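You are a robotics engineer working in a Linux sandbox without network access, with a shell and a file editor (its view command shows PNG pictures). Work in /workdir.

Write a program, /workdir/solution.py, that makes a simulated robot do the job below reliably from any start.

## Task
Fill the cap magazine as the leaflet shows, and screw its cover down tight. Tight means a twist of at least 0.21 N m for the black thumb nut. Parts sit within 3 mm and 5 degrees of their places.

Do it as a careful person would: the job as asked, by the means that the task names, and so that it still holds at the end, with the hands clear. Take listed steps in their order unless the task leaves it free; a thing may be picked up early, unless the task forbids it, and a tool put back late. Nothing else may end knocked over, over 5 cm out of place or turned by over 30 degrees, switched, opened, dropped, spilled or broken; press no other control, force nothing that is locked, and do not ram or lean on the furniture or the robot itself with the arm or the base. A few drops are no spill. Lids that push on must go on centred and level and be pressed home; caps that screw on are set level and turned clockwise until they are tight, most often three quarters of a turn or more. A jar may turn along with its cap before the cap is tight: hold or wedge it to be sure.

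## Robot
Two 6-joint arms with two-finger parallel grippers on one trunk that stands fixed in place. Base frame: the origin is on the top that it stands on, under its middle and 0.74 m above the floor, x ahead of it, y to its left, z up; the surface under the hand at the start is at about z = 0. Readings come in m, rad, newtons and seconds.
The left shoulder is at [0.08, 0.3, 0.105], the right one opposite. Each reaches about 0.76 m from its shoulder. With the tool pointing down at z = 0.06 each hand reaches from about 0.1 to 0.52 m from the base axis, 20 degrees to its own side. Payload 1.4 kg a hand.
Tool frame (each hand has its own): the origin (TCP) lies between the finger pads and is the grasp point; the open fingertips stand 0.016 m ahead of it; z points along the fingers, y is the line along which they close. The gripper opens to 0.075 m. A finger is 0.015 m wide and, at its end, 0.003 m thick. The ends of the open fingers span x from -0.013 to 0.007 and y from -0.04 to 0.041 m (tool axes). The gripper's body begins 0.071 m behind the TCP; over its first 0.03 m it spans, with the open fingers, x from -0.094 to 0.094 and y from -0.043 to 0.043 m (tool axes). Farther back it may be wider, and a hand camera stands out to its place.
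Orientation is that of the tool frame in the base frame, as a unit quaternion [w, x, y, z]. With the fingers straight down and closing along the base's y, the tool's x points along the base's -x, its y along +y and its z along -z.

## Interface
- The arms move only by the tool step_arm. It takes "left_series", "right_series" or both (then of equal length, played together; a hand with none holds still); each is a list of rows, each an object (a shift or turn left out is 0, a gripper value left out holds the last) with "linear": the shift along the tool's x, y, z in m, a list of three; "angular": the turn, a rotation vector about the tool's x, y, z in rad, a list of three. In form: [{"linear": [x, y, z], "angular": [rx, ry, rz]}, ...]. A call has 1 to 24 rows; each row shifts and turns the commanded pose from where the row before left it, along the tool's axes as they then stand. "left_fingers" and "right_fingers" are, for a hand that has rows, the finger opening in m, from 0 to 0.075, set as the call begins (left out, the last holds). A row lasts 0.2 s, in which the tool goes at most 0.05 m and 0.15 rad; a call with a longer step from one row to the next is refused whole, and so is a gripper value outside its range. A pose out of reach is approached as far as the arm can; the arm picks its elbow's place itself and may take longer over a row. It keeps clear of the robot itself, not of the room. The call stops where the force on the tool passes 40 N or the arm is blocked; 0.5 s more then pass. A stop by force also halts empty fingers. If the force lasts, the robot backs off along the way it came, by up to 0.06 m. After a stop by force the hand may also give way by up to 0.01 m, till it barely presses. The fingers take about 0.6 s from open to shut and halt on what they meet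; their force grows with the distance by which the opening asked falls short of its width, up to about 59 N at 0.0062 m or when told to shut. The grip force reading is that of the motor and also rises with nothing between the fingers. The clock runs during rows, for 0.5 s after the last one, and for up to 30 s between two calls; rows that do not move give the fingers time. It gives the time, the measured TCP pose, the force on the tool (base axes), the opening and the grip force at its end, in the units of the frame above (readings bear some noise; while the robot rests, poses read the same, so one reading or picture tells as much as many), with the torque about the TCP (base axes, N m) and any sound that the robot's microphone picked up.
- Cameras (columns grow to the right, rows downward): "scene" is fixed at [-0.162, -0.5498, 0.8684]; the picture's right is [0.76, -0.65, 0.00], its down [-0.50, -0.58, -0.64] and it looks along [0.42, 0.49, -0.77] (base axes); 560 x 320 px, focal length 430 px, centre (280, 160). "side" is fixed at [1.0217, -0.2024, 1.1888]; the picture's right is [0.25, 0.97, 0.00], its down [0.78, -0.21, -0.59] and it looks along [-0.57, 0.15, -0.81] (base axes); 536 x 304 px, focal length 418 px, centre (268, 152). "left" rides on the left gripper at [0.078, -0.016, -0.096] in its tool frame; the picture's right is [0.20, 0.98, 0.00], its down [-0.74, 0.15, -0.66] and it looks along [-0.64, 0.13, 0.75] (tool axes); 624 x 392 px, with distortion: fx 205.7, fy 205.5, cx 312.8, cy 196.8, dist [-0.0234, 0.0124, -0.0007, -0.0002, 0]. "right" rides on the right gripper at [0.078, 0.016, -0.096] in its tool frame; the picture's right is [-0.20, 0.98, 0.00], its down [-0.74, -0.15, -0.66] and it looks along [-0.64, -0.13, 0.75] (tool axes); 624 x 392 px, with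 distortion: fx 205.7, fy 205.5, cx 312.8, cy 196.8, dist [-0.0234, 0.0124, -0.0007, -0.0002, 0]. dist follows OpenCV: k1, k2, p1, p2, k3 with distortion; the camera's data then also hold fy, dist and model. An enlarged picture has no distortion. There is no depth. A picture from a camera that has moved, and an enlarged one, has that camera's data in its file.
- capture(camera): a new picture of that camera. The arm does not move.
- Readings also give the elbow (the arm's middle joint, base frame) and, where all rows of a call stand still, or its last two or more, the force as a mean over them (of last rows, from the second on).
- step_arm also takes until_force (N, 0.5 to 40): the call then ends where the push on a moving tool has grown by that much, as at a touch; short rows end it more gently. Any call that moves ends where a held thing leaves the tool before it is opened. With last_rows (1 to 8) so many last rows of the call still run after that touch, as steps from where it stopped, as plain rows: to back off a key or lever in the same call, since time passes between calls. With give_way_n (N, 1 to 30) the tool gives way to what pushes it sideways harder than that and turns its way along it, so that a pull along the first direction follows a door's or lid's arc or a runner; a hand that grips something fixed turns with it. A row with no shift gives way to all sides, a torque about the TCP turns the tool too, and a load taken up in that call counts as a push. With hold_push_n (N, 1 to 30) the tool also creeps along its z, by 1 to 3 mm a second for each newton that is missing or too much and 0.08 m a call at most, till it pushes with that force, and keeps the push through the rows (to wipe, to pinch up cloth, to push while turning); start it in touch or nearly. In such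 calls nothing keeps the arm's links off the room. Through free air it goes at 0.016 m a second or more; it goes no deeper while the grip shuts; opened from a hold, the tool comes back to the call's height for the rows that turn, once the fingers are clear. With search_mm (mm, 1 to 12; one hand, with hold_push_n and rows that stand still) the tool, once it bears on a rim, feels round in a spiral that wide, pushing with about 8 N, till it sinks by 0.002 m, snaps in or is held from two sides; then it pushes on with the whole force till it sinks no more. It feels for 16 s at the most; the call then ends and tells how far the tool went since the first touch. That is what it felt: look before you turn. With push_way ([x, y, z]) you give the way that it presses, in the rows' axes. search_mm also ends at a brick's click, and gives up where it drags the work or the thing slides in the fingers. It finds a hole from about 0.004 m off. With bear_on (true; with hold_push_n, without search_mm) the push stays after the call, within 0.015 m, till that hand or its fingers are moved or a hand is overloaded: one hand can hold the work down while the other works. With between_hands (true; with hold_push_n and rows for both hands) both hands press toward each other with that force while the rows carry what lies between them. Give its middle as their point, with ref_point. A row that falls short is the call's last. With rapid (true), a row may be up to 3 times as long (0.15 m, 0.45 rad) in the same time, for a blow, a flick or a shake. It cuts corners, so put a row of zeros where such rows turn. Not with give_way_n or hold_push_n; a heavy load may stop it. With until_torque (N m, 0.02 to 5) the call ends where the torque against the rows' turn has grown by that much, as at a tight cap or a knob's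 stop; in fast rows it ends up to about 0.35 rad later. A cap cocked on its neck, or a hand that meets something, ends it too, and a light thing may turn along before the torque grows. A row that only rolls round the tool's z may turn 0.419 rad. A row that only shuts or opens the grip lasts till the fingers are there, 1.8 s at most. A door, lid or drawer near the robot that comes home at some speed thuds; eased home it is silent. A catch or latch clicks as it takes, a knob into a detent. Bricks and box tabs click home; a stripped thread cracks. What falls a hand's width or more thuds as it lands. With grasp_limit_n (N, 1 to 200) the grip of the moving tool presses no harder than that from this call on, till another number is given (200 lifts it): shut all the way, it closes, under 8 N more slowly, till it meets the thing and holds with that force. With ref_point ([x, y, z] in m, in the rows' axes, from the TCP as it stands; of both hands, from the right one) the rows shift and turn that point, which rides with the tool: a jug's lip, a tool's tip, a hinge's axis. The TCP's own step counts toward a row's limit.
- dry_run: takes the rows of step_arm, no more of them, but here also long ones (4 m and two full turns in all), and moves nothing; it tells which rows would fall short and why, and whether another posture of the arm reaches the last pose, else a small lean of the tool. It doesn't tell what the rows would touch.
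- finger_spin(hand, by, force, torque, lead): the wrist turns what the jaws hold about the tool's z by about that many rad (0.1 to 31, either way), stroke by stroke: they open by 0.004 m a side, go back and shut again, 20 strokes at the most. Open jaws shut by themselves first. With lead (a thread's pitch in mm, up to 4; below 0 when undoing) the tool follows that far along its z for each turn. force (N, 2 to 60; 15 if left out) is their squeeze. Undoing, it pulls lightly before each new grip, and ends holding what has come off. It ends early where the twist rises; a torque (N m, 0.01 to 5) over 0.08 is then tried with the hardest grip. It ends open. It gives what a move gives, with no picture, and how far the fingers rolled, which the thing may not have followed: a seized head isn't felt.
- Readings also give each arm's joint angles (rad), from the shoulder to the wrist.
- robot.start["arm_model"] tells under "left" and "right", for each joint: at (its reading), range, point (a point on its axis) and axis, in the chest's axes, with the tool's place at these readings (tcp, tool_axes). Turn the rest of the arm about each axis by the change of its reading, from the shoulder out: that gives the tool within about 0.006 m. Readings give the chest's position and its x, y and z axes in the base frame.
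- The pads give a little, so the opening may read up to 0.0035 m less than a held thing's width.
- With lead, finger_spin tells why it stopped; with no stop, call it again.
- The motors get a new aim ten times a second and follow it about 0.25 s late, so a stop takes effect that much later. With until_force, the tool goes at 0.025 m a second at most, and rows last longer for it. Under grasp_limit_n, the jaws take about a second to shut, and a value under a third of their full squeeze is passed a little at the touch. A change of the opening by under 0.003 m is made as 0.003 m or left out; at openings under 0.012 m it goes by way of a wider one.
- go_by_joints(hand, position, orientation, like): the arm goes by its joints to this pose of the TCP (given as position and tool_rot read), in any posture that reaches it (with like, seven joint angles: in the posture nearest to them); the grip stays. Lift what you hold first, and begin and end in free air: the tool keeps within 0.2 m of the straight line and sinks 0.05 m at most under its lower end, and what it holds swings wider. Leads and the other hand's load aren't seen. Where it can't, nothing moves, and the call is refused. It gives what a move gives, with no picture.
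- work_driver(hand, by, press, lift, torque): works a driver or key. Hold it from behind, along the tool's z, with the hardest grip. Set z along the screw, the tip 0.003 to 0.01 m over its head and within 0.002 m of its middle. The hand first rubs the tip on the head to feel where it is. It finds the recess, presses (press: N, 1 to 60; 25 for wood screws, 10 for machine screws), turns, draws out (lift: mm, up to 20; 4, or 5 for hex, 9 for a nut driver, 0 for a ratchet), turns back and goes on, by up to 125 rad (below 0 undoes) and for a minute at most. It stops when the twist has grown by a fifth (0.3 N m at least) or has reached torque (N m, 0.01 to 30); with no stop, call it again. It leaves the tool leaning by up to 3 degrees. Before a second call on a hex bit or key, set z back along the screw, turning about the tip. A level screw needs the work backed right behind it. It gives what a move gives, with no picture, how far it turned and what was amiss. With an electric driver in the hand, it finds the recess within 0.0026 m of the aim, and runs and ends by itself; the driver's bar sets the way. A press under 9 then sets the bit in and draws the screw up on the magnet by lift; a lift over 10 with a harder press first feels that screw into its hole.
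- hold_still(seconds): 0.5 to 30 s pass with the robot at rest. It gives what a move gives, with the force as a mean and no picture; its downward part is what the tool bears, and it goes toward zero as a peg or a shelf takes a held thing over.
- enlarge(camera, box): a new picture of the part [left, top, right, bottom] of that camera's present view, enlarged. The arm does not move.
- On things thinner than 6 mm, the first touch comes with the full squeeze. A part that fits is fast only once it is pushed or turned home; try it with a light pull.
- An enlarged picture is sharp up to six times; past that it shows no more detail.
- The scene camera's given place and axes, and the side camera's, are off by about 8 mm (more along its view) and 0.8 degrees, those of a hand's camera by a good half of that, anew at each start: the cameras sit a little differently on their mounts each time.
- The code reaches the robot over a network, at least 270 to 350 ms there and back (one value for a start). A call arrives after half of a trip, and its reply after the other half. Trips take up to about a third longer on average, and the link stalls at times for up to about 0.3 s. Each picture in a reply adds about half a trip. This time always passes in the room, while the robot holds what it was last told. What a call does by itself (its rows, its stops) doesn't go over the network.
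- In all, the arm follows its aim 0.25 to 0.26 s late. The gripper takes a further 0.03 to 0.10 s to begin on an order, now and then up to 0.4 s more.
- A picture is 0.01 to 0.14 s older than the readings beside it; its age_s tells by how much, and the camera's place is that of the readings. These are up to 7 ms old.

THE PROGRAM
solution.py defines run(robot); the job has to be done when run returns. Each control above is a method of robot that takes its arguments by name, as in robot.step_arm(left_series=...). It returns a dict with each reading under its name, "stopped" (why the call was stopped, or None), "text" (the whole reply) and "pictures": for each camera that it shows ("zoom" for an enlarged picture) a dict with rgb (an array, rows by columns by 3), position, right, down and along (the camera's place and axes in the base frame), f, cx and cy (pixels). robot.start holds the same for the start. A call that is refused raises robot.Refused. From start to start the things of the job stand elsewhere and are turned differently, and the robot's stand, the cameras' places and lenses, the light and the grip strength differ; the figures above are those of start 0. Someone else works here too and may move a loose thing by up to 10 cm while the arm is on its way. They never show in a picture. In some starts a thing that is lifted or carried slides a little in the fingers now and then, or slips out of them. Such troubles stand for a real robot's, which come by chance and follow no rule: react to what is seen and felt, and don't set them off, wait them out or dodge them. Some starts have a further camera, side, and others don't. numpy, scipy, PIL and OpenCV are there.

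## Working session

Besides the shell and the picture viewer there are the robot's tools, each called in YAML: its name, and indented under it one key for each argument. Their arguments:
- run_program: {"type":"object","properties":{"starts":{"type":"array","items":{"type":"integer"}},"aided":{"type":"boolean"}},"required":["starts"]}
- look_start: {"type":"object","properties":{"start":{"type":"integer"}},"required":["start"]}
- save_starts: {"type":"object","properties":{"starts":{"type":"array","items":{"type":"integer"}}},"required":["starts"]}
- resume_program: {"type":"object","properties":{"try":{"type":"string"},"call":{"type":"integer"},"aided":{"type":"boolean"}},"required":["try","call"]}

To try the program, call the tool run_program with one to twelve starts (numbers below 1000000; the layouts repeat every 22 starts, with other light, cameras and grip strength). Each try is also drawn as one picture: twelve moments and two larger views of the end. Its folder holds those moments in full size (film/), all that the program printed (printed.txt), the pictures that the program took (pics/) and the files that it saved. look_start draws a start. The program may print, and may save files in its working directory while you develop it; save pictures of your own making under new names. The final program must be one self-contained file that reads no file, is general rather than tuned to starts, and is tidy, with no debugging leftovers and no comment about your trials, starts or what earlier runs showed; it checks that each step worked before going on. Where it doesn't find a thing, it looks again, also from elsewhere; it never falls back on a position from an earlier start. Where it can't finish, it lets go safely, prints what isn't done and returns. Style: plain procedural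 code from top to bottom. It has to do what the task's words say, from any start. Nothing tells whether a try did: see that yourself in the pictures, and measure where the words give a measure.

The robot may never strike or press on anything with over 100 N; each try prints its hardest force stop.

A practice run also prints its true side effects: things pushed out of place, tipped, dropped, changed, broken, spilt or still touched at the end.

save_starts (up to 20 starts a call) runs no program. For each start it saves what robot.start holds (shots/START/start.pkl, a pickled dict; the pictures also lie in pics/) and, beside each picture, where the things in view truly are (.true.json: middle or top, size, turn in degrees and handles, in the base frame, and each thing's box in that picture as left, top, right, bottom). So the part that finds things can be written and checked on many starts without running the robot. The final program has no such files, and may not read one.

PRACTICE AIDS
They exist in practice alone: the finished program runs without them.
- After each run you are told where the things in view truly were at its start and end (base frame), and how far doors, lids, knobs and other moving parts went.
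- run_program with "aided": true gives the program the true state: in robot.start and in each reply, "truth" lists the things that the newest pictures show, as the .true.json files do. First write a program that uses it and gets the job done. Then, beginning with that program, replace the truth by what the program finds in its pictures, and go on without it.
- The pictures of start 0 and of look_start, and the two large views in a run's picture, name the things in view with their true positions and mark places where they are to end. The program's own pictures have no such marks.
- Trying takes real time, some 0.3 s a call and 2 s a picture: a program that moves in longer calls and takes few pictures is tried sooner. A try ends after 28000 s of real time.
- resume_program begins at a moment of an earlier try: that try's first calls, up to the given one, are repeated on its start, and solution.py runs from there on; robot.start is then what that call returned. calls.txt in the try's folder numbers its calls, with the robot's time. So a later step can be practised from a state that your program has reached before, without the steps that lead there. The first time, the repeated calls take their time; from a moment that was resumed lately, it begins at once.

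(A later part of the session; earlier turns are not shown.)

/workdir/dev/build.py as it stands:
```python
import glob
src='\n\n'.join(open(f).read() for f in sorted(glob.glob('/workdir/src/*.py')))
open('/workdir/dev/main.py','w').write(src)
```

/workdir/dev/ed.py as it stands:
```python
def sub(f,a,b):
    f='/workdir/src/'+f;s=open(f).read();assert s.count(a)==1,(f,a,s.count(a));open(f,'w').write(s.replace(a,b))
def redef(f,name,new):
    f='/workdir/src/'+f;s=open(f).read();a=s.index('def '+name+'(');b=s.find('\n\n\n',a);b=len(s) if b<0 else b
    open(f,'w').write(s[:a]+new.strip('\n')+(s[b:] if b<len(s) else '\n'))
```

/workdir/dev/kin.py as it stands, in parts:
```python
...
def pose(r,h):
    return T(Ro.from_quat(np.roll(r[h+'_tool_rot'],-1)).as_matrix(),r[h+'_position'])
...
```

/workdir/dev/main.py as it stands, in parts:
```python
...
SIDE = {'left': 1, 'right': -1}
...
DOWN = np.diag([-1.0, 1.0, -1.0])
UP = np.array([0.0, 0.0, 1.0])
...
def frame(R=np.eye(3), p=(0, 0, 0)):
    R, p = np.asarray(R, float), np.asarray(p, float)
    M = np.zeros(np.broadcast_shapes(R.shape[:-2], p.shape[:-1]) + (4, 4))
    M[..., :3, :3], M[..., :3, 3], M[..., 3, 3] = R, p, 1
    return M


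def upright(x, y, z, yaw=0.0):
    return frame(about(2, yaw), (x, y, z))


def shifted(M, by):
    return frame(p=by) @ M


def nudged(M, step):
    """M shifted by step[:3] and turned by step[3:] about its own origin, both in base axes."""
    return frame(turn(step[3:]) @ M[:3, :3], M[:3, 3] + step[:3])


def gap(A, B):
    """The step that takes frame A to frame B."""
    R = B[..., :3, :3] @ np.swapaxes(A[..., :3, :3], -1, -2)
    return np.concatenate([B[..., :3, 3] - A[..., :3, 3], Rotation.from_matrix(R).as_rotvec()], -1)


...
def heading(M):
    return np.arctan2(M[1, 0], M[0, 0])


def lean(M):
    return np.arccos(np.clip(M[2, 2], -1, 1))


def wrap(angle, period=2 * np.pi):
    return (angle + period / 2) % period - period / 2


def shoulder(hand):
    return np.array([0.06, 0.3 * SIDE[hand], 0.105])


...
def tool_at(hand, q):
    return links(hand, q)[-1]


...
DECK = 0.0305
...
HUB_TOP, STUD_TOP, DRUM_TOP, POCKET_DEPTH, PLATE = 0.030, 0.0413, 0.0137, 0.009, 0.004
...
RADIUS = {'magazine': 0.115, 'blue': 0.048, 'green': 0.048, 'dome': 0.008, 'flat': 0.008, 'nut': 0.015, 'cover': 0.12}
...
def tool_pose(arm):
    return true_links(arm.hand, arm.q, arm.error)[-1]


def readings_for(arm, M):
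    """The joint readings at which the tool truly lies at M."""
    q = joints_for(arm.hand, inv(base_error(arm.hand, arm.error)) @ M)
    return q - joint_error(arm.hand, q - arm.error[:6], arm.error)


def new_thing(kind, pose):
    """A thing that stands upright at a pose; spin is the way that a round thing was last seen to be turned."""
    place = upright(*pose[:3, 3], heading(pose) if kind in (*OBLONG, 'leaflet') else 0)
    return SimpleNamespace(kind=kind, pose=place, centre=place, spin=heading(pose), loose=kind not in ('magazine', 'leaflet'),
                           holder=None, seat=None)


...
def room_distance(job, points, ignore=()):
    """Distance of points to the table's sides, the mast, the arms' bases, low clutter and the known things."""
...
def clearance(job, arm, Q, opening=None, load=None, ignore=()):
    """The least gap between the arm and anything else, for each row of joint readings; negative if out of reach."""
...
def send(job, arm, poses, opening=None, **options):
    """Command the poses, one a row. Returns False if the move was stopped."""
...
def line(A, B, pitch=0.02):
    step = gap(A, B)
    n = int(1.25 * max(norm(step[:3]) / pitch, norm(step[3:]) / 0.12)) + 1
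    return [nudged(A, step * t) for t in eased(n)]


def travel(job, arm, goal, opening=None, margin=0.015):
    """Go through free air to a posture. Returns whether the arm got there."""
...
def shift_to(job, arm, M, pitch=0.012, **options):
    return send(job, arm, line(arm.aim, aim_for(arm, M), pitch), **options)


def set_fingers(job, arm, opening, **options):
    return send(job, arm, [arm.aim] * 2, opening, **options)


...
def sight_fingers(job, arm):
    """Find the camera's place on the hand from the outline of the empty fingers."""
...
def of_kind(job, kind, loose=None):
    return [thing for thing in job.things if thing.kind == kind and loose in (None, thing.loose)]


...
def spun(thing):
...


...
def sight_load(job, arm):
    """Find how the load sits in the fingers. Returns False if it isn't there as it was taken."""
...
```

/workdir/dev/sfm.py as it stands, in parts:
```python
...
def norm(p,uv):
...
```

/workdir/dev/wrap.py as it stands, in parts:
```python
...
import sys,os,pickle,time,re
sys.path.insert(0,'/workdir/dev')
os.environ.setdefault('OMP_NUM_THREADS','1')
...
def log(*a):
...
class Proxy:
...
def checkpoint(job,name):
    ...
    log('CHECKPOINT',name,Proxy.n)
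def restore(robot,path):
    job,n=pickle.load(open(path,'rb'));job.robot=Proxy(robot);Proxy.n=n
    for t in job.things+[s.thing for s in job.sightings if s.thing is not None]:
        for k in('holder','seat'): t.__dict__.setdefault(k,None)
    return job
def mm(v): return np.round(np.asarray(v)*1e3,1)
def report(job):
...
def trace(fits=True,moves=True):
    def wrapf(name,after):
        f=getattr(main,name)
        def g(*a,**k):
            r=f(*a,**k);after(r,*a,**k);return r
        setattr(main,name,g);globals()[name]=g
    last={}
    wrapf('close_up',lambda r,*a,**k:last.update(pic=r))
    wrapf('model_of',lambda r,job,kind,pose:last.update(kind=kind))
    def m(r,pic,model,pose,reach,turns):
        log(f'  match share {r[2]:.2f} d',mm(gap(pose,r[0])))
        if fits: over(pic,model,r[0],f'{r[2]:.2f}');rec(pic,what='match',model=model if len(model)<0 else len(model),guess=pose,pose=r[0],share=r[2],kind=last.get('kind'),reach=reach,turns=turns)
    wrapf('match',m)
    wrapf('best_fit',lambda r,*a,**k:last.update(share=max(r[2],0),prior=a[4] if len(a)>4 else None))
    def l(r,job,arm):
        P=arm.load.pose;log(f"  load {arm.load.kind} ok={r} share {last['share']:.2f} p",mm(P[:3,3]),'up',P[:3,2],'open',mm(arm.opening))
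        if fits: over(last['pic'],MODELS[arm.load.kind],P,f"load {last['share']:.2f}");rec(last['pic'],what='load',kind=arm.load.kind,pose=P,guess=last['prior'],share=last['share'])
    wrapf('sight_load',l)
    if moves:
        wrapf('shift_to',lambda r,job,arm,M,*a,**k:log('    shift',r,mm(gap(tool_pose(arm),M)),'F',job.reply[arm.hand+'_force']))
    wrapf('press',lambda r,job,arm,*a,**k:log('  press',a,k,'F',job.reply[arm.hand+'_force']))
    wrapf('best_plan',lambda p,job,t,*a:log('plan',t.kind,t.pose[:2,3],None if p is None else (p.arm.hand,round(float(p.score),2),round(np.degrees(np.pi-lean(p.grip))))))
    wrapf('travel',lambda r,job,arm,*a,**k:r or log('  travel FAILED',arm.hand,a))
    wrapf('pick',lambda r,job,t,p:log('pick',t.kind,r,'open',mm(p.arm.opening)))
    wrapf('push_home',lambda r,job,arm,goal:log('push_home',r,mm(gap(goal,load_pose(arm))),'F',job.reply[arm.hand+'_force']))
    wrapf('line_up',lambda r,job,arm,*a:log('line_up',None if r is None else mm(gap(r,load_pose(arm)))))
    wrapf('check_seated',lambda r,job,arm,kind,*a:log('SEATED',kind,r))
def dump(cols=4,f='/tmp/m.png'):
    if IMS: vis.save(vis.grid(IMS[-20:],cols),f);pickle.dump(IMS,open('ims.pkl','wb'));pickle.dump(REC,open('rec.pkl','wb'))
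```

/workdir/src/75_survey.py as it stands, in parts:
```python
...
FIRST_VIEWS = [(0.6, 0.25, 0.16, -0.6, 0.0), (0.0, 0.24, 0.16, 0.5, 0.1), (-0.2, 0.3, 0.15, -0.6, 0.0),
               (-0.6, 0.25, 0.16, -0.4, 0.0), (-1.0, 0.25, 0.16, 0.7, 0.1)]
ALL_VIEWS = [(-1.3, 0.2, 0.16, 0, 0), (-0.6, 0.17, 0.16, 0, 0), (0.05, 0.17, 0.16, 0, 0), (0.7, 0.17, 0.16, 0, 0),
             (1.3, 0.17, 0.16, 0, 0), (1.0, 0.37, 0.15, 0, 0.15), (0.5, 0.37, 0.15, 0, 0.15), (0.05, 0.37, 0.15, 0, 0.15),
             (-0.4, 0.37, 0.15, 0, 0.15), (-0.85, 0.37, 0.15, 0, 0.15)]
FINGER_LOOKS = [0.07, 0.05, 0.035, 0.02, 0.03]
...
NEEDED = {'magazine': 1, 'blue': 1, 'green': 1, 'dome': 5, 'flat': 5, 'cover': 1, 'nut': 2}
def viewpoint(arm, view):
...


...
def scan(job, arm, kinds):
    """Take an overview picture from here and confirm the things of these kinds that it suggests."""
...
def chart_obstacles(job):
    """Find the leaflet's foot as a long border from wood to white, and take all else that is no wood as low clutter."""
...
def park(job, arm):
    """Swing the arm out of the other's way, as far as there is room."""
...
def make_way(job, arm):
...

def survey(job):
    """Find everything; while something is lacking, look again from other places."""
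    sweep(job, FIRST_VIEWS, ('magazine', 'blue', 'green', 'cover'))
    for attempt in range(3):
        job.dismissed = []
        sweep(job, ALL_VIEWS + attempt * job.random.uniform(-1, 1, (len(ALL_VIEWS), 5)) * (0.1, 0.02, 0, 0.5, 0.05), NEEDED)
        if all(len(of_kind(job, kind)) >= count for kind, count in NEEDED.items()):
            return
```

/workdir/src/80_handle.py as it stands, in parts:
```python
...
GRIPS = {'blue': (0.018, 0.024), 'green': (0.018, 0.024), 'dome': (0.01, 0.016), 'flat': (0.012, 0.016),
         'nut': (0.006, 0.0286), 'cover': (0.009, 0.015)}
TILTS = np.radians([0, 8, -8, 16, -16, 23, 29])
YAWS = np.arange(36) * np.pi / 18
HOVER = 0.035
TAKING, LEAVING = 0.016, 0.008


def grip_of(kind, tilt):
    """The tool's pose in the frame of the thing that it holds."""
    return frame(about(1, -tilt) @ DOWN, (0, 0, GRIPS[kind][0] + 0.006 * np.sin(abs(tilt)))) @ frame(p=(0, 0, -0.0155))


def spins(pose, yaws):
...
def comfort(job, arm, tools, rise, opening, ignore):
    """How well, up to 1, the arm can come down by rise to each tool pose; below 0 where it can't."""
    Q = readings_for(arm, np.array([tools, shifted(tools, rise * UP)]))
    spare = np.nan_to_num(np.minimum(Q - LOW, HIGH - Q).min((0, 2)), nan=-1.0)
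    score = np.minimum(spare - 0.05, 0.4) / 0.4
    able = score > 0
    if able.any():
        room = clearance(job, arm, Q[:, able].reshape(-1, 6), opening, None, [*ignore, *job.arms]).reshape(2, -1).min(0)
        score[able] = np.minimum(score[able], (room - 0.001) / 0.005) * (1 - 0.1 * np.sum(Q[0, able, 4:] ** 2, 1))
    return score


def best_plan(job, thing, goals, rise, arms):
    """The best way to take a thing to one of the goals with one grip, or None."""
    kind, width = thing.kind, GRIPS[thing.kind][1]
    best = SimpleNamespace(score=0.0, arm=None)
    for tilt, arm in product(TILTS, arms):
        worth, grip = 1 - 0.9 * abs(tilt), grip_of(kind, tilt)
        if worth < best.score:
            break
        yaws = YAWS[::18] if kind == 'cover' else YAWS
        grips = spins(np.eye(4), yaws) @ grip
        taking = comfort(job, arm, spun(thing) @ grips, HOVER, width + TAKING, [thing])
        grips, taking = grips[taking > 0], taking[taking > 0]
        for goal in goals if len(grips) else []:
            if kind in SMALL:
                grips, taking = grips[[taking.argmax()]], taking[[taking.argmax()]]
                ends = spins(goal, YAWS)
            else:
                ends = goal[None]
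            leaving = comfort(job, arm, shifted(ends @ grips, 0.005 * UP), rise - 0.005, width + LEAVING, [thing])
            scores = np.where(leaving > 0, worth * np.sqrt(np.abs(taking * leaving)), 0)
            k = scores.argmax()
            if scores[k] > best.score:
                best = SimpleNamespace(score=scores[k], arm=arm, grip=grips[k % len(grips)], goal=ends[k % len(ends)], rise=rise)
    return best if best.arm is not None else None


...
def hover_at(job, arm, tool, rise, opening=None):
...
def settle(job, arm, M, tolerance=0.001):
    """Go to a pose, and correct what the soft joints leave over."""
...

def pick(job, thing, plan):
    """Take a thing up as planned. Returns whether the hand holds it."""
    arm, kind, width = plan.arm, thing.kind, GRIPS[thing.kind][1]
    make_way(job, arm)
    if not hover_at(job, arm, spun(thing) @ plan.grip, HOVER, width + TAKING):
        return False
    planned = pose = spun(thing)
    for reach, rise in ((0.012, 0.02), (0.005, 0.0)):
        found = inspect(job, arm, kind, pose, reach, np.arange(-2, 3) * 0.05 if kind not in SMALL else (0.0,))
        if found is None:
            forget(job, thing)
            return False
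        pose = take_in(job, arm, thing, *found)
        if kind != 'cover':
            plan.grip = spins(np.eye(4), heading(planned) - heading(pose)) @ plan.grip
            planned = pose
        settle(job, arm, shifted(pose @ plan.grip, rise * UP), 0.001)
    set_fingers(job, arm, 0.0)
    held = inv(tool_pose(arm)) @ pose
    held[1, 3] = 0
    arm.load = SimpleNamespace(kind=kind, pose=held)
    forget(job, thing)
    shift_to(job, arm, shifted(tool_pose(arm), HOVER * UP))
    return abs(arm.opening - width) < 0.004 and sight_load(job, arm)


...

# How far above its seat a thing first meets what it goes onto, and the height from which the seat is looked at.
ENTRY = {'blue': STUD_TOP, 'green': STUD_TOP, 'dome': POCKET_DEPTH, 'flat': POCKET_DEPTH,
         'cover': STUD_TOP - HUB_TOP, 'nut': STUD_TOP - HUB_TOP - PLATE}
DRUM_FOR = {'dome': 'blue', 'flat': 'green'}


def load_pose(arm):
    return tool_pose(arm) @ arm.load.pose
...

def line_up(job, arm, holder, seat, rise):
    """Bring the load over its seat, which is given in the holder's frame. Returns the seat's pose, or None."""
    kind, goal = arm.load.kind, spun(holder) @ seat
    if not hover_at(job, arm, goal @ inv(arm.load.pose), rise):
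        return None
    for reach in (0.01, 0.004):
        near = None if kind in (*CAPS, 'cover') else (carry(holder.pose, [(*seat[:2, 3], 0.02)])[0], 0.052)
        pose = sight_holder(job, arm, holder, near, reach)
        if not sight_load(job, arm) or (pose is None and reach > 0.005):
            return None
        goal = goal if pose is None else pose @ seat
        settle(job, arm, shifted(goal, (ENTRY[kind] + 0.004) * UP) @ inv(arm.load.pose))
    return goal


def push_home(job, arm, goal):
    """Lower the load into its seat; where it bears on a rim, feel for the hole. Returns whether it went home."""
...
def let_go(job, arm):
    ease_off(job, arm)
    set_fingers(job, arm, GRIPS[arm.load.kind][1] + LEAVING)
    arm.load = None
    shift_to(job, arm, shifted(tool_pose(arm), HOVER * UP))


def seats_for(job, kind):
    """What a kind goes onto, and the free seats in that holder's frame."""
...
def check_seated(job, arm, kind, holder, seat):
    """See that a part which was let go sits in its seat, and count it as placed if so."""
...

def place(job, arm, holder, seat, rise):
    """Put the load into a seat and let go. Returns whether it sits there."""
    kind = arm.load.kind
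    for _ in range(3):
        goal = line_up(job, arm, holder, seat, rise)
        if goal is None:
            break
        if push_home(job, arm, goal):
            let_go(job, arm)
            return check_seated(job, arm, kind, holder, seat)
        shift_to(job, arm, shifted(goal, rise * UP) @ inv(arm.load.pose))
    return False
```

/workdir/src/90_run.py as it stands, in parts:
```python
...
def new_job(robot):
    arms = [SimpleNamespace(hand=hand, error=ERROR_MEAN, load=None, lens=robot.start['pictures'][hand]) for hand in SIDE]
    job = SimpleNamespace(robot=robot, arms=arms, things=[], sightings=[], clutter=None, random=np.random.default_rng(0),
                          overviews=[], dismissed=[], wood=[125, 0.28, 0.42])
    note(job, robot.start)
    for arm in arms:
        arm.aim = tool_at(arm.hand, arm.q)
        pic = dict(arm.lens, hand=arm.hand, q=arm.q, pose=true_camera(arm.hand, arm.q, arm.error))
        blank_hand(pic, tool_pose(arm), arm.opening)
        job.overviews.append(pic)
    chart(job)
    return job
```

```bash
cd /workdir && cat > /tmp/e.py <<'E'
import sys;sys.path.insert(0,'/workdir/dev')
from ed import *
redef('75_survey.py','sweep','''
def look_from(job, arm, view, kinds):
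    goal = viewpoint(arm, view)
    openings = FINGER_LOOKS[sum(s.thing is None and s.hand == arm.hand for s in job.sightings):]
    make_way(job, arm)
    if clearance(job, arm, goal)[0] > 0.015 and travel(job, arm, goal, [*openings, 0.0][0]):
        if openings:
            sight_fingers(job, arm)
        scan(job, arm, kinds)


def varied_views(job, amount):
    return ALL_VIEWS + amount * job.random.uniform(-1, 1, (len(ALL_VIEWS), 5)) * (0.1, 0.02, 0, 0.5, 0.05)


def lacking(job, kind):
    return len(of_kind(job, kind)) < NEEDED[kind]
''')
redef('75_survey.py','survey','''
def survey(job):
    """Find everything; while something is lacking, look again from other places."""
    for arm, view in product(job.arms, FIRST_VIEWS):
        look_from(job, arm, view, ('magazine', 'blue', 'green', 'cover'))
    chart_obstacles(job)
    for attempt in range(3):
        job.dismissed = []
        for arm, view in product(job.arms, varied_views(job, attempt)):
            look_from(job, arm, view, NEEDED)
        chart_obstacles(job)
        if not any(lacking(job, kind) for kind in NEEDED):
            return


def find_again(job, kind, place):
    """Look for a lost thing, first around the place where it was and then all over the table."""
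    arms = sorted(job.arms, key=lambda arm: norm(place - shoulder(arm.hand)))
    x, y, _ = place - shoulder(arms[0].hand)
    swing, radius = np.arctan2(y, x) * SIDE[arms[0].hand], np.hypot(x, y)
    near = [(arms[0], (swing + aside, np.clip(radius - back, 0.17, 0.37), 0.15, roll, 0.15 * (radius > 0.4)))
            for aside, back, roll in ((0, 0.08, 0.4), (0.2, 0.02, -0.6), (-0.2, 0.12, 0))]
    for arm, view in near + [look for amount in (0, 2) for look in product(arms, varied_views(job, amount))]:
        if not lacking(job, kind):
            return
        job.dismissed = []
        look_from(job, arm, view, [kind])
''')
sub('80_handle.py',"""    return score


def best_plan""","""    return score * (1 - job.variety * job.random.random(len(score)))


def best_plan""")
sub('80_handle.py',"""    best = SimpleNamespace(score=0.0, arm=None)
    for tilt, arm in product(TILTS, arms):""","""    best, turning = SimpleNamespace(score=0.0, arm=None), kind == 'nut' and goals[0][2, 3] > DECK
    for tilt, arm in product(TILTS[:3] if turning else TILTS, job.arms):""")
sub('80_handle.py',"def best_plan(job, thing, goals, rise, arms):","def best_plan(job, thing, goals):")
sub('80_handle.py',"""    kind, width = thing.kind, GRIPS[thing.kind][1]
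    best,""","""    kind, width, rise = thing.kind, GRIPS[thing.kind][1], RISE[thing.kind]
    best,""")
sub('80_handle.py',"""np.sqrt(np.abs(taking * leaving)), 0)
""","""np.sqrt(np.abs(taking * leaving)), 0)
            if turning:
                scores *= np.clip(np.sum(leaving > 0) / 9 - 1, 0, 1)
""")
sub('80_handle.py',"SimpleNamespace(score=scores[k], arm=arm, grip=grips[k % len(grips)], goal=ends[k % len(ends)], rise=rise)","SimpleNamespace(score=scores[k], thing=thing, arm=arm, grip=grips[k % len(grips)], goal=ends[k % len(ends)])")
sub('80_handle.py',"""# How far above its seat a thing first meets what it goes onto, and the height from which the seat is looked at.
ENTRY = {'blue': STUD_TOP, 'green': STUD_TOP, 'dome': POCKET_DEPTH, 'flat': POCKET_DEPTH,
         'cover': STUD_TOP - HUB_TOP, 'nut': STUD_TOP - HUB_TOP - PLATE}
DRUM_FOR = {'dome': 'blue', 'flat': 'green'}


""","")
sub('80_handle.py',"""TAKING, LEAVING = 0.016, 0.008
""","""TAKING, LEAVING = 0.016, 0.008
# How far above its seat a thing first meets what it goes onto, and how far above it the seat is first looked at.
ENTRY = {'blue': STUD_TOP, 'green': STUD_TOP, 'dome': POCKET_DEPTH, 'flat': POCKET_DEPTH,
         'cover': STUD_TOP - HUB_TOP, 'nut': STUD_TOP - HUB_TOP - PLATE}
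RISE = {'blue': 0.061, 'green': 0.061, 'dome': 0.035, 'flat': 0.035, 'cover': 0.035, 'nut': 0.025}
DRUM_FOR = {'dome': 'blue', 'flat': 'green'}
""")
sub('80_handle.py','''def pick(job, thing, plan):
    """Take a thing up as planned. Returns whether the hand holds it."""
    arm, kind, width = plan.arm, thing.kind, GRIPS[thing.kind][1]
''','''def pick(job, plan):
    """Take a thing up as planned. Returns whether the hand holds it."""
    arm, thing, kind, width = plan.arm, plan.thing, plan.thing.kind, GRIPS[plan.thing.kind][1]
''')
sub('80_handle.py',"def line_up(job, arm, holder, seat, rise):","def line_up(job, arm, holder, seat):")
sub('80_handle.py',"goal @ inv(arm.load.pose), rise):","goal @ inv(arm.load.pose), RISE[kind]):")
sub('80_handle.py',"""    arm.load = None
    shift_to(job, arm, shifted(tool_pose(arm), HOVER * UP))
""","""    arm.load = None
    settle(job, arm, shifted(tool_pose(arm), HOVER * UP), 0.004)
""")
s=open('/workdir/src/80_handle.py').read();s=s[:s.index('\n\ndef place(')];open('/workdir/src/80_handle.py','w').write(s)
open('/workdir/src/85_nuts.py','w').write('''# ---------------------------------------------------------------- screwing

LEAD = 0.00125 / (2 * np.pi)
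TWIST_WANTED, TWIST_ENOUGH = 0.33, 0.24


def stroke(job, arm, nut, grip):
    """The clockwise turns of a nut, a row apart, through which the arm can take it with one grip."""
    yaws = -np.arange(47) * 2 * np.pi / 47
    able = comfort(job, arm, spins(nut, yaws) @ grip, 0.012, GRIPS['nut'][1] + TAKING, []) > 0
    runs = [np.argmin(np.roll(able, -k)) for k in range(47)]
    return yaws[np.argmax(runs)] + yaws[max(max(runs) - 25, 0) // 2:][:min(max(runs), 25)]


def helix(nut, yaws):
    return shifted(spins(nut, yaws), np.outer(LEAD * (yaws - yaws[0]), UP))


def follow(job, arm, tools, **options):
    """Move as along the tool poses, the first of which stands for the present one."""
    path = tool_at(arm.hand, readings_for(arm, tools))
    offset = gap(path[0], arm.aim)
    return send(job, arm, [nudged(M, offset) for M in path[1:]], **options)


def twist(job, arm):
    return job.reply[arm.hand + '_wrist_torque'][2]


def catch_thread(job, arm, goal):
    """Press the nut onto its stud and turn it. Returns whether it then withstands a light pull."""
    grip = inv(arm.load.pose)
    yaws = stroke(job, arm, goal, grip)
    settle(job, arm, shifted(spins(goal, yaws[0]), (ENTRY['nut'] + 0.004) * UP) @ grip)
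    shift_to(job, arm, shifted(spins(goal, yaws[0]), (ENTRY['nut'] - 0.0045) * UP) @ grip)
    follow(job, arm, helix(shifted(goal, ENTRY['nut'] * UP), yaws) @ grip, until_torque=0.3)
    aim, height = arm.aim, tool_pose(arm)[2, 3]
    send(job, arm, line(aim, shifted(aim, 0.016 * UP), 0.005))
    caught = tool_pose(arm)[2, 3] < height + 0.004
    if caught:
        send(job, arm, line(arm.aim, shifted(aim, 0.004 * UP)))
    return caught


def regrip(job, arm, nut, grip, yaws):
    """Open the fingers, turn back to the start of the stroke and grip again."""
    set_fingers(job, arm, GRIPS['nut'][1] + 0.014)
    tools = spins(nut, yaws) @ grip
    back = tools[np.argmin(norm(gap(tool_pose(arm), tools), axis=1))::-1]
    follow(job, arm, back)
    settle(job, arm, tools[0])
    set_fingers(job, arm, 0.0)


def wind_up(job, arm, nut, grip, start, idle):
    """Turn the seated nut on slowly. Returns the most twist that it bore, beyond that of idle turning."""
    most = 0.0
    for k in range(10):
        follow(job, arm, spins(nut, start - 0.045 * (k + np.array([0, 0.33, 0.67, 1, 1, 1]))) @ grip)
        most = max(most, twist(job, arm) - idle)
        if most > TWIST_WANTED:
            break
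    follow(job, arm, spins(nut, start - 0.045 * (k + np.array([1, 0.5, 0]))) @ grip)
    return most


def screw_down(job, arm, goal):
    """Turn a nut that has caught its thread, stroke by stroke. Returns whether it got tight."""
    grips = [grip_of('nut', tilt) for tilt in TILTS[:3]]
    grip = max(grips, key=lambda g: len(stroke(job, arm, goal, g)) + 30 * lean(g))
    yaws = stroke(job, arm, goal, grip)
    height, idle, seated = ENTRY['nut'] - 0.0016, [], False
    for _ in range(30):
        nut = shifted(goal, max(height, 0) * UP)
        regrip(job, arm, nut, grip, yaws)
        if seated and wind_up(job, arm, nut, grip, yaws[0], np.median(idle or [0.1])) > TWIST_ENOUGH:
            return True
        if seated:
            regrip(job, arm, nut, grip, yaws)
        seated = not follow(job, arm, helix(nut, yaws) @ grip, until_torque=0.3)
        if not seated:
            idle.append(twist(job, arm))
            seated = idle[-1] > np.median(idle) + 0.12
        height -= LEAD * (yaws[0] - yaws[-1])
    return False
''')
s=open('/workdir/src/90_run.py').read()
s=s.replace("overviews=[], dismissed=[], wood=[125, 0.28, 0.42])","overviews=[], dismissed=[], wood=[125, 0.28, 0.42], variety=0.0, slack_nuts=0)")
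s+='''

def place(job, arm, holder, seat):
    """Put the load into a seat and let go. Returns whether it sits there."""
    kind = arm.load.kind
    if kind == 'nut':
        seat = spins(seat, stroke(job, arm, spun(holder) @ seat, inv(arm.load.pose))[0])
    for _ in range(3):
        goal = line_up(job, arm, holder, seat)
        if goal is None:
            break
        if catch_thread(job, arm, goal) if kind == 'nut' else push_home(job, arm, goal):
            if kind == 'nut' and not screw_down(job, arm, goal):
                job.slack_nuts += 1
            let_go(job, arm)
            return check_seated(job, arm, kind, holder, seat)
        shift_to(job, arm, shifted(goal, RISE[kind] * UP) @ inv(arm.load.pose))
    return False


def free_spots(job, kind, near):
    """Poses on the table with room for a thing and the fingers, the nearest first."""
    places = np.array(list(product(np.arange(0.14, 0.5, 0.03), np.arange(-0.6, 0.61, 0.03), [0.0])))
    places = places[room_distance(job, places + 0.004 * UP) > RADIUS[kind] + 0.025]
    return frame(p=places[np.argsort(norm(places - near, axis=1))])


def set_down(job, arm, spot):
    """Stand the load on the table."""
    kind = arm.load.kind
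    if hover_at(job, arm, spot @ inv(arm.load.pose), HOVER):
        sight_load(job, arm)
        settle(job, arm, shifted(spot, 0.008 * UP) @ inv(arm.load.pose))
        push_home(job, arm, spot)
        job.things.append(new_thing(kind, upright(*load_pose(arm)[:2, 3], 0, heading(load_pose(arm)))))
        let_go(job, arm)


def empty_hand(job, arm):
    """Put aside whatever the hand still holds."""
    if arm.load is None:
        return
    kind = arm.load.kind
    for spot in free_spots(job, kind, tool_pose(arm)[:3, 3]):
        if arm.load is None or arm.opening < 0.004:
            break
        ends = spins(spot, YAWS)
        scores = comfort(job, arm, ends @ inv(arm.load.pose), HOVER, GRIPS[kind][1] + TAKING, [])
        if scores.max() > 0.3:
            set_down(job, arm, ends[scores.argmax()])
    if arm.opening < 0.004:
        arm.load = None


def relay_plan(job, thing, goals):
    """A plan that takes a thing to a free spot from where it can be taken to one of the goals, or None."""
    best, worth = None, 0.0
    for spot in free_spots(job, thing.kind, (goals[0][:3, 3] + thing.pose[:3, 3]) / 2)[:90:3]:
        spot = spins(spot, heading(spun(thing)))
        there = best_plan(job, thing, [spot])
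        onward = there and best_plan(job, new_thing(thing.kind, there.goal), goals)
        if onward and min(there.score, onward.score) > worth:
            best, worth = there, min(there.score, onward.score)
        if worth > 0.4:
            break
    return best


def fit_part(job, kind):
    """Put one more part of a kind in its place; after a mishap look for it again and try another way."""
    for attempt in range(8):
        job.variety = min(0.3 * attempt, 0.8)
        holder, seats = seats_for(job, kind)
        parts, goals = of_kind(job, kind, True), spun(holder) @ seats
        plans = list(filter(None, (best_plan(job, part, goals) for part in parts)))
        plan = min(plans, key=lambda p: p.score) if plans else next(filter(None, (relay_plan(job, part, goals) for part in parts)), None)
        if plan is None:
            return False
        arm = plan.arm
        if pick(job, plan):
            if not plans:
                set_down(job, arm, plan.goal)
            elif place(job, arm, holder, inv(spun(holder)) @ plan.goal):
                return True
        lost_at = tool_pose(arm)[:3, 3]
        empty_hand(job, arm)
        if arm.load is not None:
            return False
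        find_again(job, kind, lost_at)
    return False


def run(robot):
    job = new_job(robot)
    to_do = ['blue', 'green'] + ['dome'] * 5 + ['flat'] * 5 + ['cover'] + ['nut'] * 2
    survey(job)
    while to_do and of_kind(job, 'magazine') and fit_part(job, to_do[0]):
        to_do.pop(0)
    for arm in job.arms:
        park(job, arm)
    print('Not done:', to_do, job.slack_nuts)
'''
open('/workdir/src/90_run.py','w').write(s)
E
python3 /tmp/e.py && python3 dev/build.py && python3 - <<'E'
import re
s=open('/workdir/dev/wrap.py').read()
s=s.replace("lambda r,job,t,p:log('pick',t.kind,r,'open',mm(p.arm.opening))","lambda r,job,p:log('pick',p.thing.kind,r,'open',mm(p.arm.opening),p.arm.hand,round(float(p.score),2),round(np.degrees(np.pi-lean(p.grip))),p.thing.pose[:2,3])")
s=s.replace("""    wrapf('best_plan',""","""    if moves: wrapf('best_plan',""")
s=s.replace("""def dump(""","""    wrapf('catch_thread',lambda r,job,arm,goal:log('catch_thread',r,mm(gap(goal,load_pose(arm))[:3]),'F',job.reply[arm.hand+'_force']))
    wrapf('follow',lambda r,job,arm,T,**k:(k or len(T)==6) and log('    follow',r,len(T),'z',mm(tool_pose(arm)[:3,3]-T[-1][:3,3]),'F',job.reply[arm.hand+'_force'],'T',job.reply[arm.hand+'_wrist_torque'],'q6',round(arm.q[5],3),'grip',job.reply[arm.hand+'_gripper_force']))
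    wrapf('wind_up',lambda r,job,arm,*a:log('wind_up',round(r,3),'idle',a[-1]))
    wrapf('screw_down',lambda r,*a:log('screw_down',r))
    wrapf('set_down',lambda r,job,arm,spot:log('SET DOWN',spot[:2,3],arm.load is None))
    wrapf('find_again',lambda r,job,kind,p:log('FIND AGAIN',kind,p,'lacking',lacking(job,kind),[t.pose[:2,3] for t in of_kind(job,kind,True)]))
    wrapf('relay_plan',lambda r,job,t,g:log('RELAY',t.kind,t.pose[:2,3],r and (r.goal[:2,3],r.score)))
def dump(""")
s=s.replace("    return job\ndef mm","    for k,v in dict(variety=0.,slack_nuts=0).items(): job.__dict__.setdefault(k,v)\n    return job\ndef mm")
open('/workdir/dev/wrap.py','w').write(s)
E
cat > solution.py <<'E'
import sys;sys.path.insert(0,'/workdir/dev')
import wrap;wrap.trace(moves=False)
from wrap import *
def run(robot):
  job=restore(robot,f'/workdir/runs/016_start0/ck_12.pkl')
  try:
    for k in range(2):
        log('FIT',main.fit_part(job,'nut'));checkpoint(job,f'nut{k}')
  finally: dump()
E
OMP_NUM_THREADS=1 timeout 200 python3 - <<'E'
import sys;sys.path.insert(0,'/workdir/dev')
from wrap import *
job,n=pickle.load(open('/workdir/runs/016_start0/ck_12.pkl','rb'));job.variety=0
job.things=[];job.clutter=None
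for r in (.2,.25,.3,.33,.36,.38,.4,.42,.44):
    arm=job.arms[1];g=upright(.06+r*.8,-.3+r*.6,DECK+HUB_TOP+PLATE)
    print(r,[len(stroke(job,arm,g,grip_of('nut',t))) for t in TILTS[:5]],[int((comfort(job,arm,shifted(spins(g,YAWS)@grip_of('nut',t),.005*UP),.02,.04,[])>0).sum()) for t in TILTS[:5]])
E
```

```text
0.2 [25, 25, 25, 25, 25] [25, 23, 27, 23, 19]
0.25 [25, 25, 25, 25, 14] [25, 23, 25, 23, 17]
0.3 [25, 25, 25, 25, 11] [25, 23, 20, 23, 14]
0.33 [25, 25, 13, 25, 10] [25, 23, 15, 22, 11]
0.36 [25, 25, 10, 25, 7] [24, 23, 12, 21, 9]
0.38 [25, 25, 8, 25, 7] [19, 23, 10, 20, 9]
0.4 [12, 25, 7, 25, 6] [11, 22, 8, 18, 7]
0.42 [8, 25, 6, 24, 5] [5, 16, 7, 17, 7]
0.44 [3, 20, 4, 22, 4] [1, 7, 5, 15, 5]
```

resume_program:
  try: "016_start0"
  call: 680

```text
start 0: the program ran to its end; ended at 1324 s after 241 calls; force stops 0; side effects: none; picture: runs/021_start0/film.png
truly, at the start (base frame, m): blue drum middle [0.191, 0.221, 0.015], turned 70.0 degrees; domed weld cap middle [0.518, 0.323, 0.011], turned 180.0 degrees; domed weld cap middle [0.525, 0.225, 0.011], turned -154.0 degrees; domed weld cap middle [0.198, 0.128, 0.011], turned 166.0 degrees; domed weld cap middle [0.361, 0.38, 0.011], turned -142.0 degrees; domed weld cap middle [0.528, 0.076, 0.011], turned -11.0 degrees; green drum middle [0.135, -0.068, 0.015], turned -99.0 degrees; flat weld cap middle [0.286, -0.199, 0.011], turned 97.0 degrees; flat weld cap middle [0.377, -0.412, 0.011], turned -137.0 degrees; flat weld cap middle [0.524, -0.354, 0.011], turned 76.0 degrees; flat weld cap middle [0.149, -0.183, 0.011], turned -4.0 degrees; clear magazine cover middle [0.443, 0.005, 0.013], turned -89.0 degrees; black thumb nut middle [0.237, -0.383, 0.008], turned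 175.0 degrees; black thumb nut middle [0.291, -0.269, 0.008], turned 102.0 degrees; leaflet middle [0.654, -0.025, 0.133], turned -90.0 degrees
truly, at the end (base frame, m): blue drum middle [0.3, 0.062, 0.045], turned 54.0 degrees; domed weld cap middle [0.289, 0.094, 0.046], turned 137.0 degrees; domed weld cap middle [0.327, 0.042, 0.046], turned 161.0 degrees; domed weld cap middle [0.289, 0.029, 0.046], turned 173.0 degrees; domed weld cap middle [0.327, 0.082, 0.046], turned 164.0 degrees; domed weld cap middle [0.265, 0.062, 0.046], turned -32.0 degrees; green drum middle [0.3, -0.062, 0.045], turned -163.0 degrees; flat weld cap middle [0.266, -0.061, 0.046], turned 89.0 degrees; flat weld cap middle [0.29, -0.03, 0.046], turned -49.0 degrees; flat weld cap middle [0.327, -0.083, 0.046], turned 87.0 degrees; flat weld cap middle [0.289, -0.094, 0.046], turned 26.0 degrees; flat weld cap middle [0.328, -0.043, 0.046], turned 17.0 degrees; clear magazine cover middle [0.301, 0.0, 0.074], turned -90.0 degrees; black thumb nut middle [0.3, -0.062, 0.072], turned -54.0 degrees; black thumb nut middle [0.3, 0.062, 0.072], turned -106.0 degrees; leaflet middle [0.654, -0.025, 0.133], turned -90.0 degrees
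```

```bash
cd /workdir && cut -c1-200 runs/021_start0/out.txt
```

```text
[683 820]   match share 0.63 d [-1.2  0.7  2.8 10.1  8.9  1.2]
[688 825]   match share 0.57 d [-0.2  0.2  0.4  4.1  5.6  1.1]
[695 833]   load nut ok=True share 0.53 p [ 0.9  0.2 21.1] up [-0.148 -0.01  -0.989] open 28.8
[695 833] pick nut True open 28.8 right 0.69 8 [ 0.252 -0.378]
[698 841]   match share 0.75 d [-0.8  0.3 -0.9  4.7  5.7 20.4]
[699 841]   load nut ok=True share 0.56 p [ 1.2  0.1 21.3] up [-0.163  0.    -0.987] open 28.8
[702 844]   match share 0.81 d [ 0.1 -0.  -0.6  5.6 -1.1 -3.8]
[703 844]   load nut ok=True share 0.61 p [ 1.2  0.1 21.2] up [-0.162 -0.    -0.987] open 28.8
[703 844] line_up [-0.6 -0.5 11.2 -3.7  3.2 -0.2]
[705 852]     follow True 25 z [1.9 4.5 2.5] F [0.3, -0.3, 1.8] T [0.05, -0.02, 0.07] q6 -1.506 grip 58.6
[706 854] catch_thread False [-0.9  1.2 16.4] F [-1.2, -0.7, -0.7]
[710 865]   match share 0.74 d [-0.5  0.5 -0.4  4.   0.1  2.2]
[711 865]   load nut ok=True share 0.58 p [ 1.5 -0.1 21.9] up [-0.105 -0.002 -0.994] open 28.5
[716 870]   match share 0.81 d [-0.2  0.1 -0.2  2.6 -1.2  0.1]
[717 870]   load nut ok=True share 0.52 p [ 1.7 -0.  21.6] up [-0.077  0.002 -0.997] open 28.5
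[718 873] line_up [ 0.  -0.4 12.   2.3  1.6 -3.8]
[720 879]     follow True 25 z [-0.4 -0.4  0.2] F [-0.8, -2.1, 1.0] T [0.16, -0.16, 0.09] q6 -1.452 grip 59.1
[722 882] catch_thread True [-0.2 -0.3  7.1] F [4.1, 3.4, 4.0]
[729 900]     follow True 25 z [ 0.5 -1.1  0.3] F [4.6, 3.3, 1.5] T [0.03, 0.11, 0.12] q6 -1.475 grip 59.2
[735 916]     follow True 25 z [ 0.2 -0.9 -0.5] F [4.4, 2.9, 1.6] T [-0.26, 0.11, 0.07] q6 -1.478 grip 58.7
[741 932]     follow True 25 z [-0.  -1.1 -0.1] F [-2.7, -2.5, 0.0] T [0.29, -0.28, 0.07] q6 -1.468 grip 59.0
[749 950]     follow True 25 z [ 0.5 -1.3 -0. ] F [-6.4, -5.1, 0.4] T [0.15, -0.34, 0.13] q6 -1.47 grip 59.0
[754 965]     follow True 25 z [ 0.3 -0.5 -0.6] F [4.4, 3.8, 1.7] T [0.09, 0.01, 0.09] q6 -1.47 grip 59.0
[759 981]     follow True 25 z [ 0.4 -0.8  0. ] F [5.6, 4.5, 1.1] T [-0.24, 0.11, 0.1] q6 -1.473 grip 59.0
[764 996]     follow True 25 z [ 0.4 -0.9  0.1] F [4.3, 2.1, 2.0] T [0.06, 0.05, 0.1] q6 -1.477 grip 59.2
[769 1011]     follow True 25 z [-0.7 -0.4 -0.4] F [-1.6, -1.9, -1.3] T [0.19, -0.15, 0.11] q6 -1.484 grip 58.8
[775 1028] STOP step_arm stopped in row 24 (right hand): the torque grew by the amount asked; the commanded pose is now the measured one
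[775 1028]     follow False 25 z [ 0.8 -1.6 -0.5] F [-2.6, -0.9, -0.3] T [0.19, -0.15, -0.09] q6 -1.428 grip 58.9
[781 1041]     follow True 6 z [-0.1 -0.6 -0.4] F [0.2, -0.4, -0.2] T [-0.16, 0.13, 0.18] q6 1.456 grip 58.7
[782 1042]     follow True 6 z [-0.4 -0.3 -0.5] F [-0.4, -2.8, -0.1] T [-0.1, 0.17, 0.28] q6 1.417 grip 59.0
[783 1044]     follow True 6 z [-0.6 -0.3 -0.5] F [0.1, -2.7, 0.3] T [-0.04, 0.25, 0.34] q6 1.379 grip 59.0
[784 1046]     follow True 6 z [-0.9  0.  -0.3] F [1.2, -0.1, -0.4] T [-0.1, 0.27, 0.36] q6 1.339 grip 59.0
[785 1048]     follow True 6 z [-0.7  0.2 -0.4] F [0.0, -2.8, -0.4] T [-0.13, 0.17, 0.31] q6 1.29 grip 58.8
[786 1050]     follow True 6 z [-1.   0.6 -0.7] F [-0.4, -2.1, -0.2] T [0.12, -0.07, 0.37] q6 1.241 grip 59.3
[787 1052]     follow True 6 z [-1.1  0.8 -0.7] F [-0.9, -1.2, -0.2] T [-0.11, 0.11, 0.27] q6 1.196 grip 58.6
[788 1053]     follow True 6 z [-1.2  1.5 -0.7] F [-1.1, -1.0, 0.5] T [0.0, -0.08, 0.26] q6 1.152 grip 58.4
[789 1055]     follow True 6 z [-1.4  2.  -0.7] F [-1.7, -0.8, -0.5] T [-0.25, 0.12, 0.27] q6 1.112 grip 59.1
[790 1057]     follow True 6 z [-1.6  2.3 -0.7] F [0.5, -0.8, -0.4] T [-0.19, 0.29, 0.34] q6 1.075 grip 58.9
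[791 1058] wind_up 0.27 idle 0.1
[791 1058] screw_down True
[794 1061]   match share 0.91 d [ 0.7 -0.8 -0.6  2.  -0.7 -3.1]
[795 1061]   match share 0.51 d [-0.1 -0.7  2.1  4.1 -1.2 -0.3]
[795 1061] SEATED nut True
[795 1061] FIT True
[795 1061] CHECKPOINT nut0 795
[795 1061] RELAY nut [ 0.305 -0.264] (array([ 0.2 , -0.09]), np.float64(0.9918445330674759))
[797 1067]   match share 0.62 d [ -0.9  -0.1   1.3   1.4 -11.1   4.3]
[799 1069]   match share 0.59 d [-0.2 -0.3 -0.  -1.4 -0.   1.8]
[806 1077]   load nut ok=True share 0.58 p [-1.   0.1 20.5] up [ 0.007 -0.006 -1.   ] open 28.8
[806 1077] pick nut True open 28.8 right 0.99 0 [ 0.304 -0.264]
[808 1081]   load nut ok=True share 0.62 p [-1.1  0.1 20.6] up [ 0.013 -0.004 -1.   ] open 28.8
[812 1086] push_home True [ 0.4  0.3  2.5  2.1 -3.  -0.4] F [-1.7, -2.5, 6.3]
[817 1092] SET DOWN [ 0.2  -0.09] True
[817 1092] FIND AGAIN nut [ 0.197 -0.089  0.059] lacking False [array([ 0.2 , -0.09])]
[821 1106]   match share 0.57 d [-1.8  2.1  1.6  4.7 -2.1 -3.7]
[825 1110]   match share 0.58 d [ 1.3  1.   0.1  3.2  1.9 -5.5]
[832 1119]   load nut ok=True share 0.49 p [-0.2 -0.1 19.7] up [-0.138  0.002 -0.99 ] open 28.8
[832 1119] pick nut True open 28.8 left 0.62 8 [ 0.199 -0.087]
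[834 1125]   match share 0.86 d [-0.2  0.1 -0.9  9.9  2.9 -0.8]
[835 1125]   load nut ok=True share 0.53 p [-0.  -0.1 19.6] up [-0.139  0.002 -0.99 ] open 28.8
[840 1130]   match share 0.94 d [-0.4  0.  -0.4  2.5 -0.8 -0.1]
[841 1130]   load nut ok=True share 0.53 p [-0.  -0.1 19.6] up [-0.139  0.002 -0.99 ] open 28.8
[841 1130] line_up [ 0.7 -0.  12.1 -2.  -3.1 -1.9]
[843 1138]     follow True 25 z [1.2 0.8 0. ] F [2.7, -2.4, 4.2] T [0.14, 0.32, 0.09] q6 -1.569 grip 59.0
[845 1141] catch_thread True [1.1 0.6 6.7] F [5.0, -3.8, 3.6]
[852 1158]     follow True 25 z [ 0.4 -0.  -0.2] F [-0.2, 1.9, -0.4] T [-0.03, -0.17, 0.1] q6 -1.487 grip 58.8
[859 1176]     follow True 25 z [1.3 0.5 0. ] F [6.0, -3.0, 0.6] T [0.02, 0.22, 0.11] q6 -1.487 grip 59.0
[865 1192]     follow True 25 z [1.5 1.3 0.6] F [-0.7, 0.5, 1.3] T [0.05, -0.07, 0.12] q6 -1.491 grip 58.8
[871 1208]     follow True 25 z [2.  1.  0.5] F [4.5, -7.4, 1.8] T [0.4, 0.2, 0.06] q6 -1.489 grip 59.2
[878 1225]     follow True 25 z [ 0.5  0.1 -0.3] F [3.1, -5.2, 1.7] T [0.32, 0.11, 0.08] q6 -1.487 grip 59.6
[884 1242]     follow True 25 z [2.6 2.2 0.1] F [-3.5, 1.8, -0.5] T [0.03, -0.08, 0.09] q6 -1.492 grip 59.0
[891 1259]     follow True 25 z [ 0.4  0.2 -1. ] F [-2.1, -0.2, -0.1] T [0.12, -0.05, 0.11] q6 -1.491 grip 58.8
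[896 1274]     follow True 25 z [1.8 1.1 0.2] F [-2.4, -0.2, -0.1] T [-0.08, -0.12, 0.07] q6 -1.485 grip 58.9
[900 1288] STOP step_arm stopped in row 24 (left hand): the torque grew by the amount asked; the commanded pose is now the measured one
[900 1288]     follow False 25 z [ 0.9  0.6 -0.4] F [-0.1, 1.7, -0.7] T [0.13, 0.19, -0.04] q6 -1.443 grip 59.1
[907 1302]     follow True 6 z [ 0.4 -0.2  0.5] F [0.9, -1.5, 0.5] T [0.32, 0.26, 0.21] q6 1.442 grip 59.0
[908 1304]     follow True 6 z [ 0.1 -0.2  0.5] F [-1.1, -0.7, -0.5] T [0.23, 0.23, 0.22] q6 1.4 grip 59.0
[909 1306]     follow True 6 z [ 0.2 -0.3  0.4] F [-2.3, 1.1, 0.8] T [0.13, 0.07, 0.25] q6 1.358 grip 58.7
[910 1307]     follow True 6 z [-0.3  0.4  0.3] F [-6.4, 4.2, 0.2] T [-0.27, -0.25, 0.33] q6 1.311 grip 59.0
[911 1309]     follow True 6 z [0.8 0.2 0.4] F [-1.5, -0.4, -0.2] T [0.17, 0.22, 0.2] q6 1.269 grip 59.1
[912 1311]     follow True 6 z [0.9 0.2 0.3] F [-0.2, -0.4, -0.3] T [0.19, 0.23, 0.27] q6 1.236 grip 59.3
[913 1313]     follow True 6 z [1.1 0.4 0.3] F [-0.4, -1.0, -0.1] T [0.35, 0.26, 0.35] q6 1.197 grip 58.7
[914 1315]     follow True 6 z [1.4 0.3 0.3] F [-1.9, -0.1, 0.7] T [0.17, 0.11, 0.39] q6 1.154 grip 58.9
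[915 1316]     follow True 6 z [1.3 0.3 0.3] F [-1.5, 0.5, 0.2] T [0.34, 0.09, 0.41] q6 1.115 grip 58.8
[916 1318]     follow True 6 z [1.3 0.3 0.4] F [-2.1, 0.5, -0.9] T [0.22, 0.17, 0.44] q6 1.077 grip 58.4
[917 1319] wind_up 0.345 idle 0.095
[917 1319] screw_down True
[920 1322]   match share 0.88 d [-0.9  0.2  0.5 -5.1  4.8 -0.2]
[921 1322]   match share 0.57 d [-0.6 -0.7  2.   2.9  5.7  2.8]
[921 1322] SEATED nut True
[921 1322] FIT True
[921 1322] CHECKPOINT nut1 921
```

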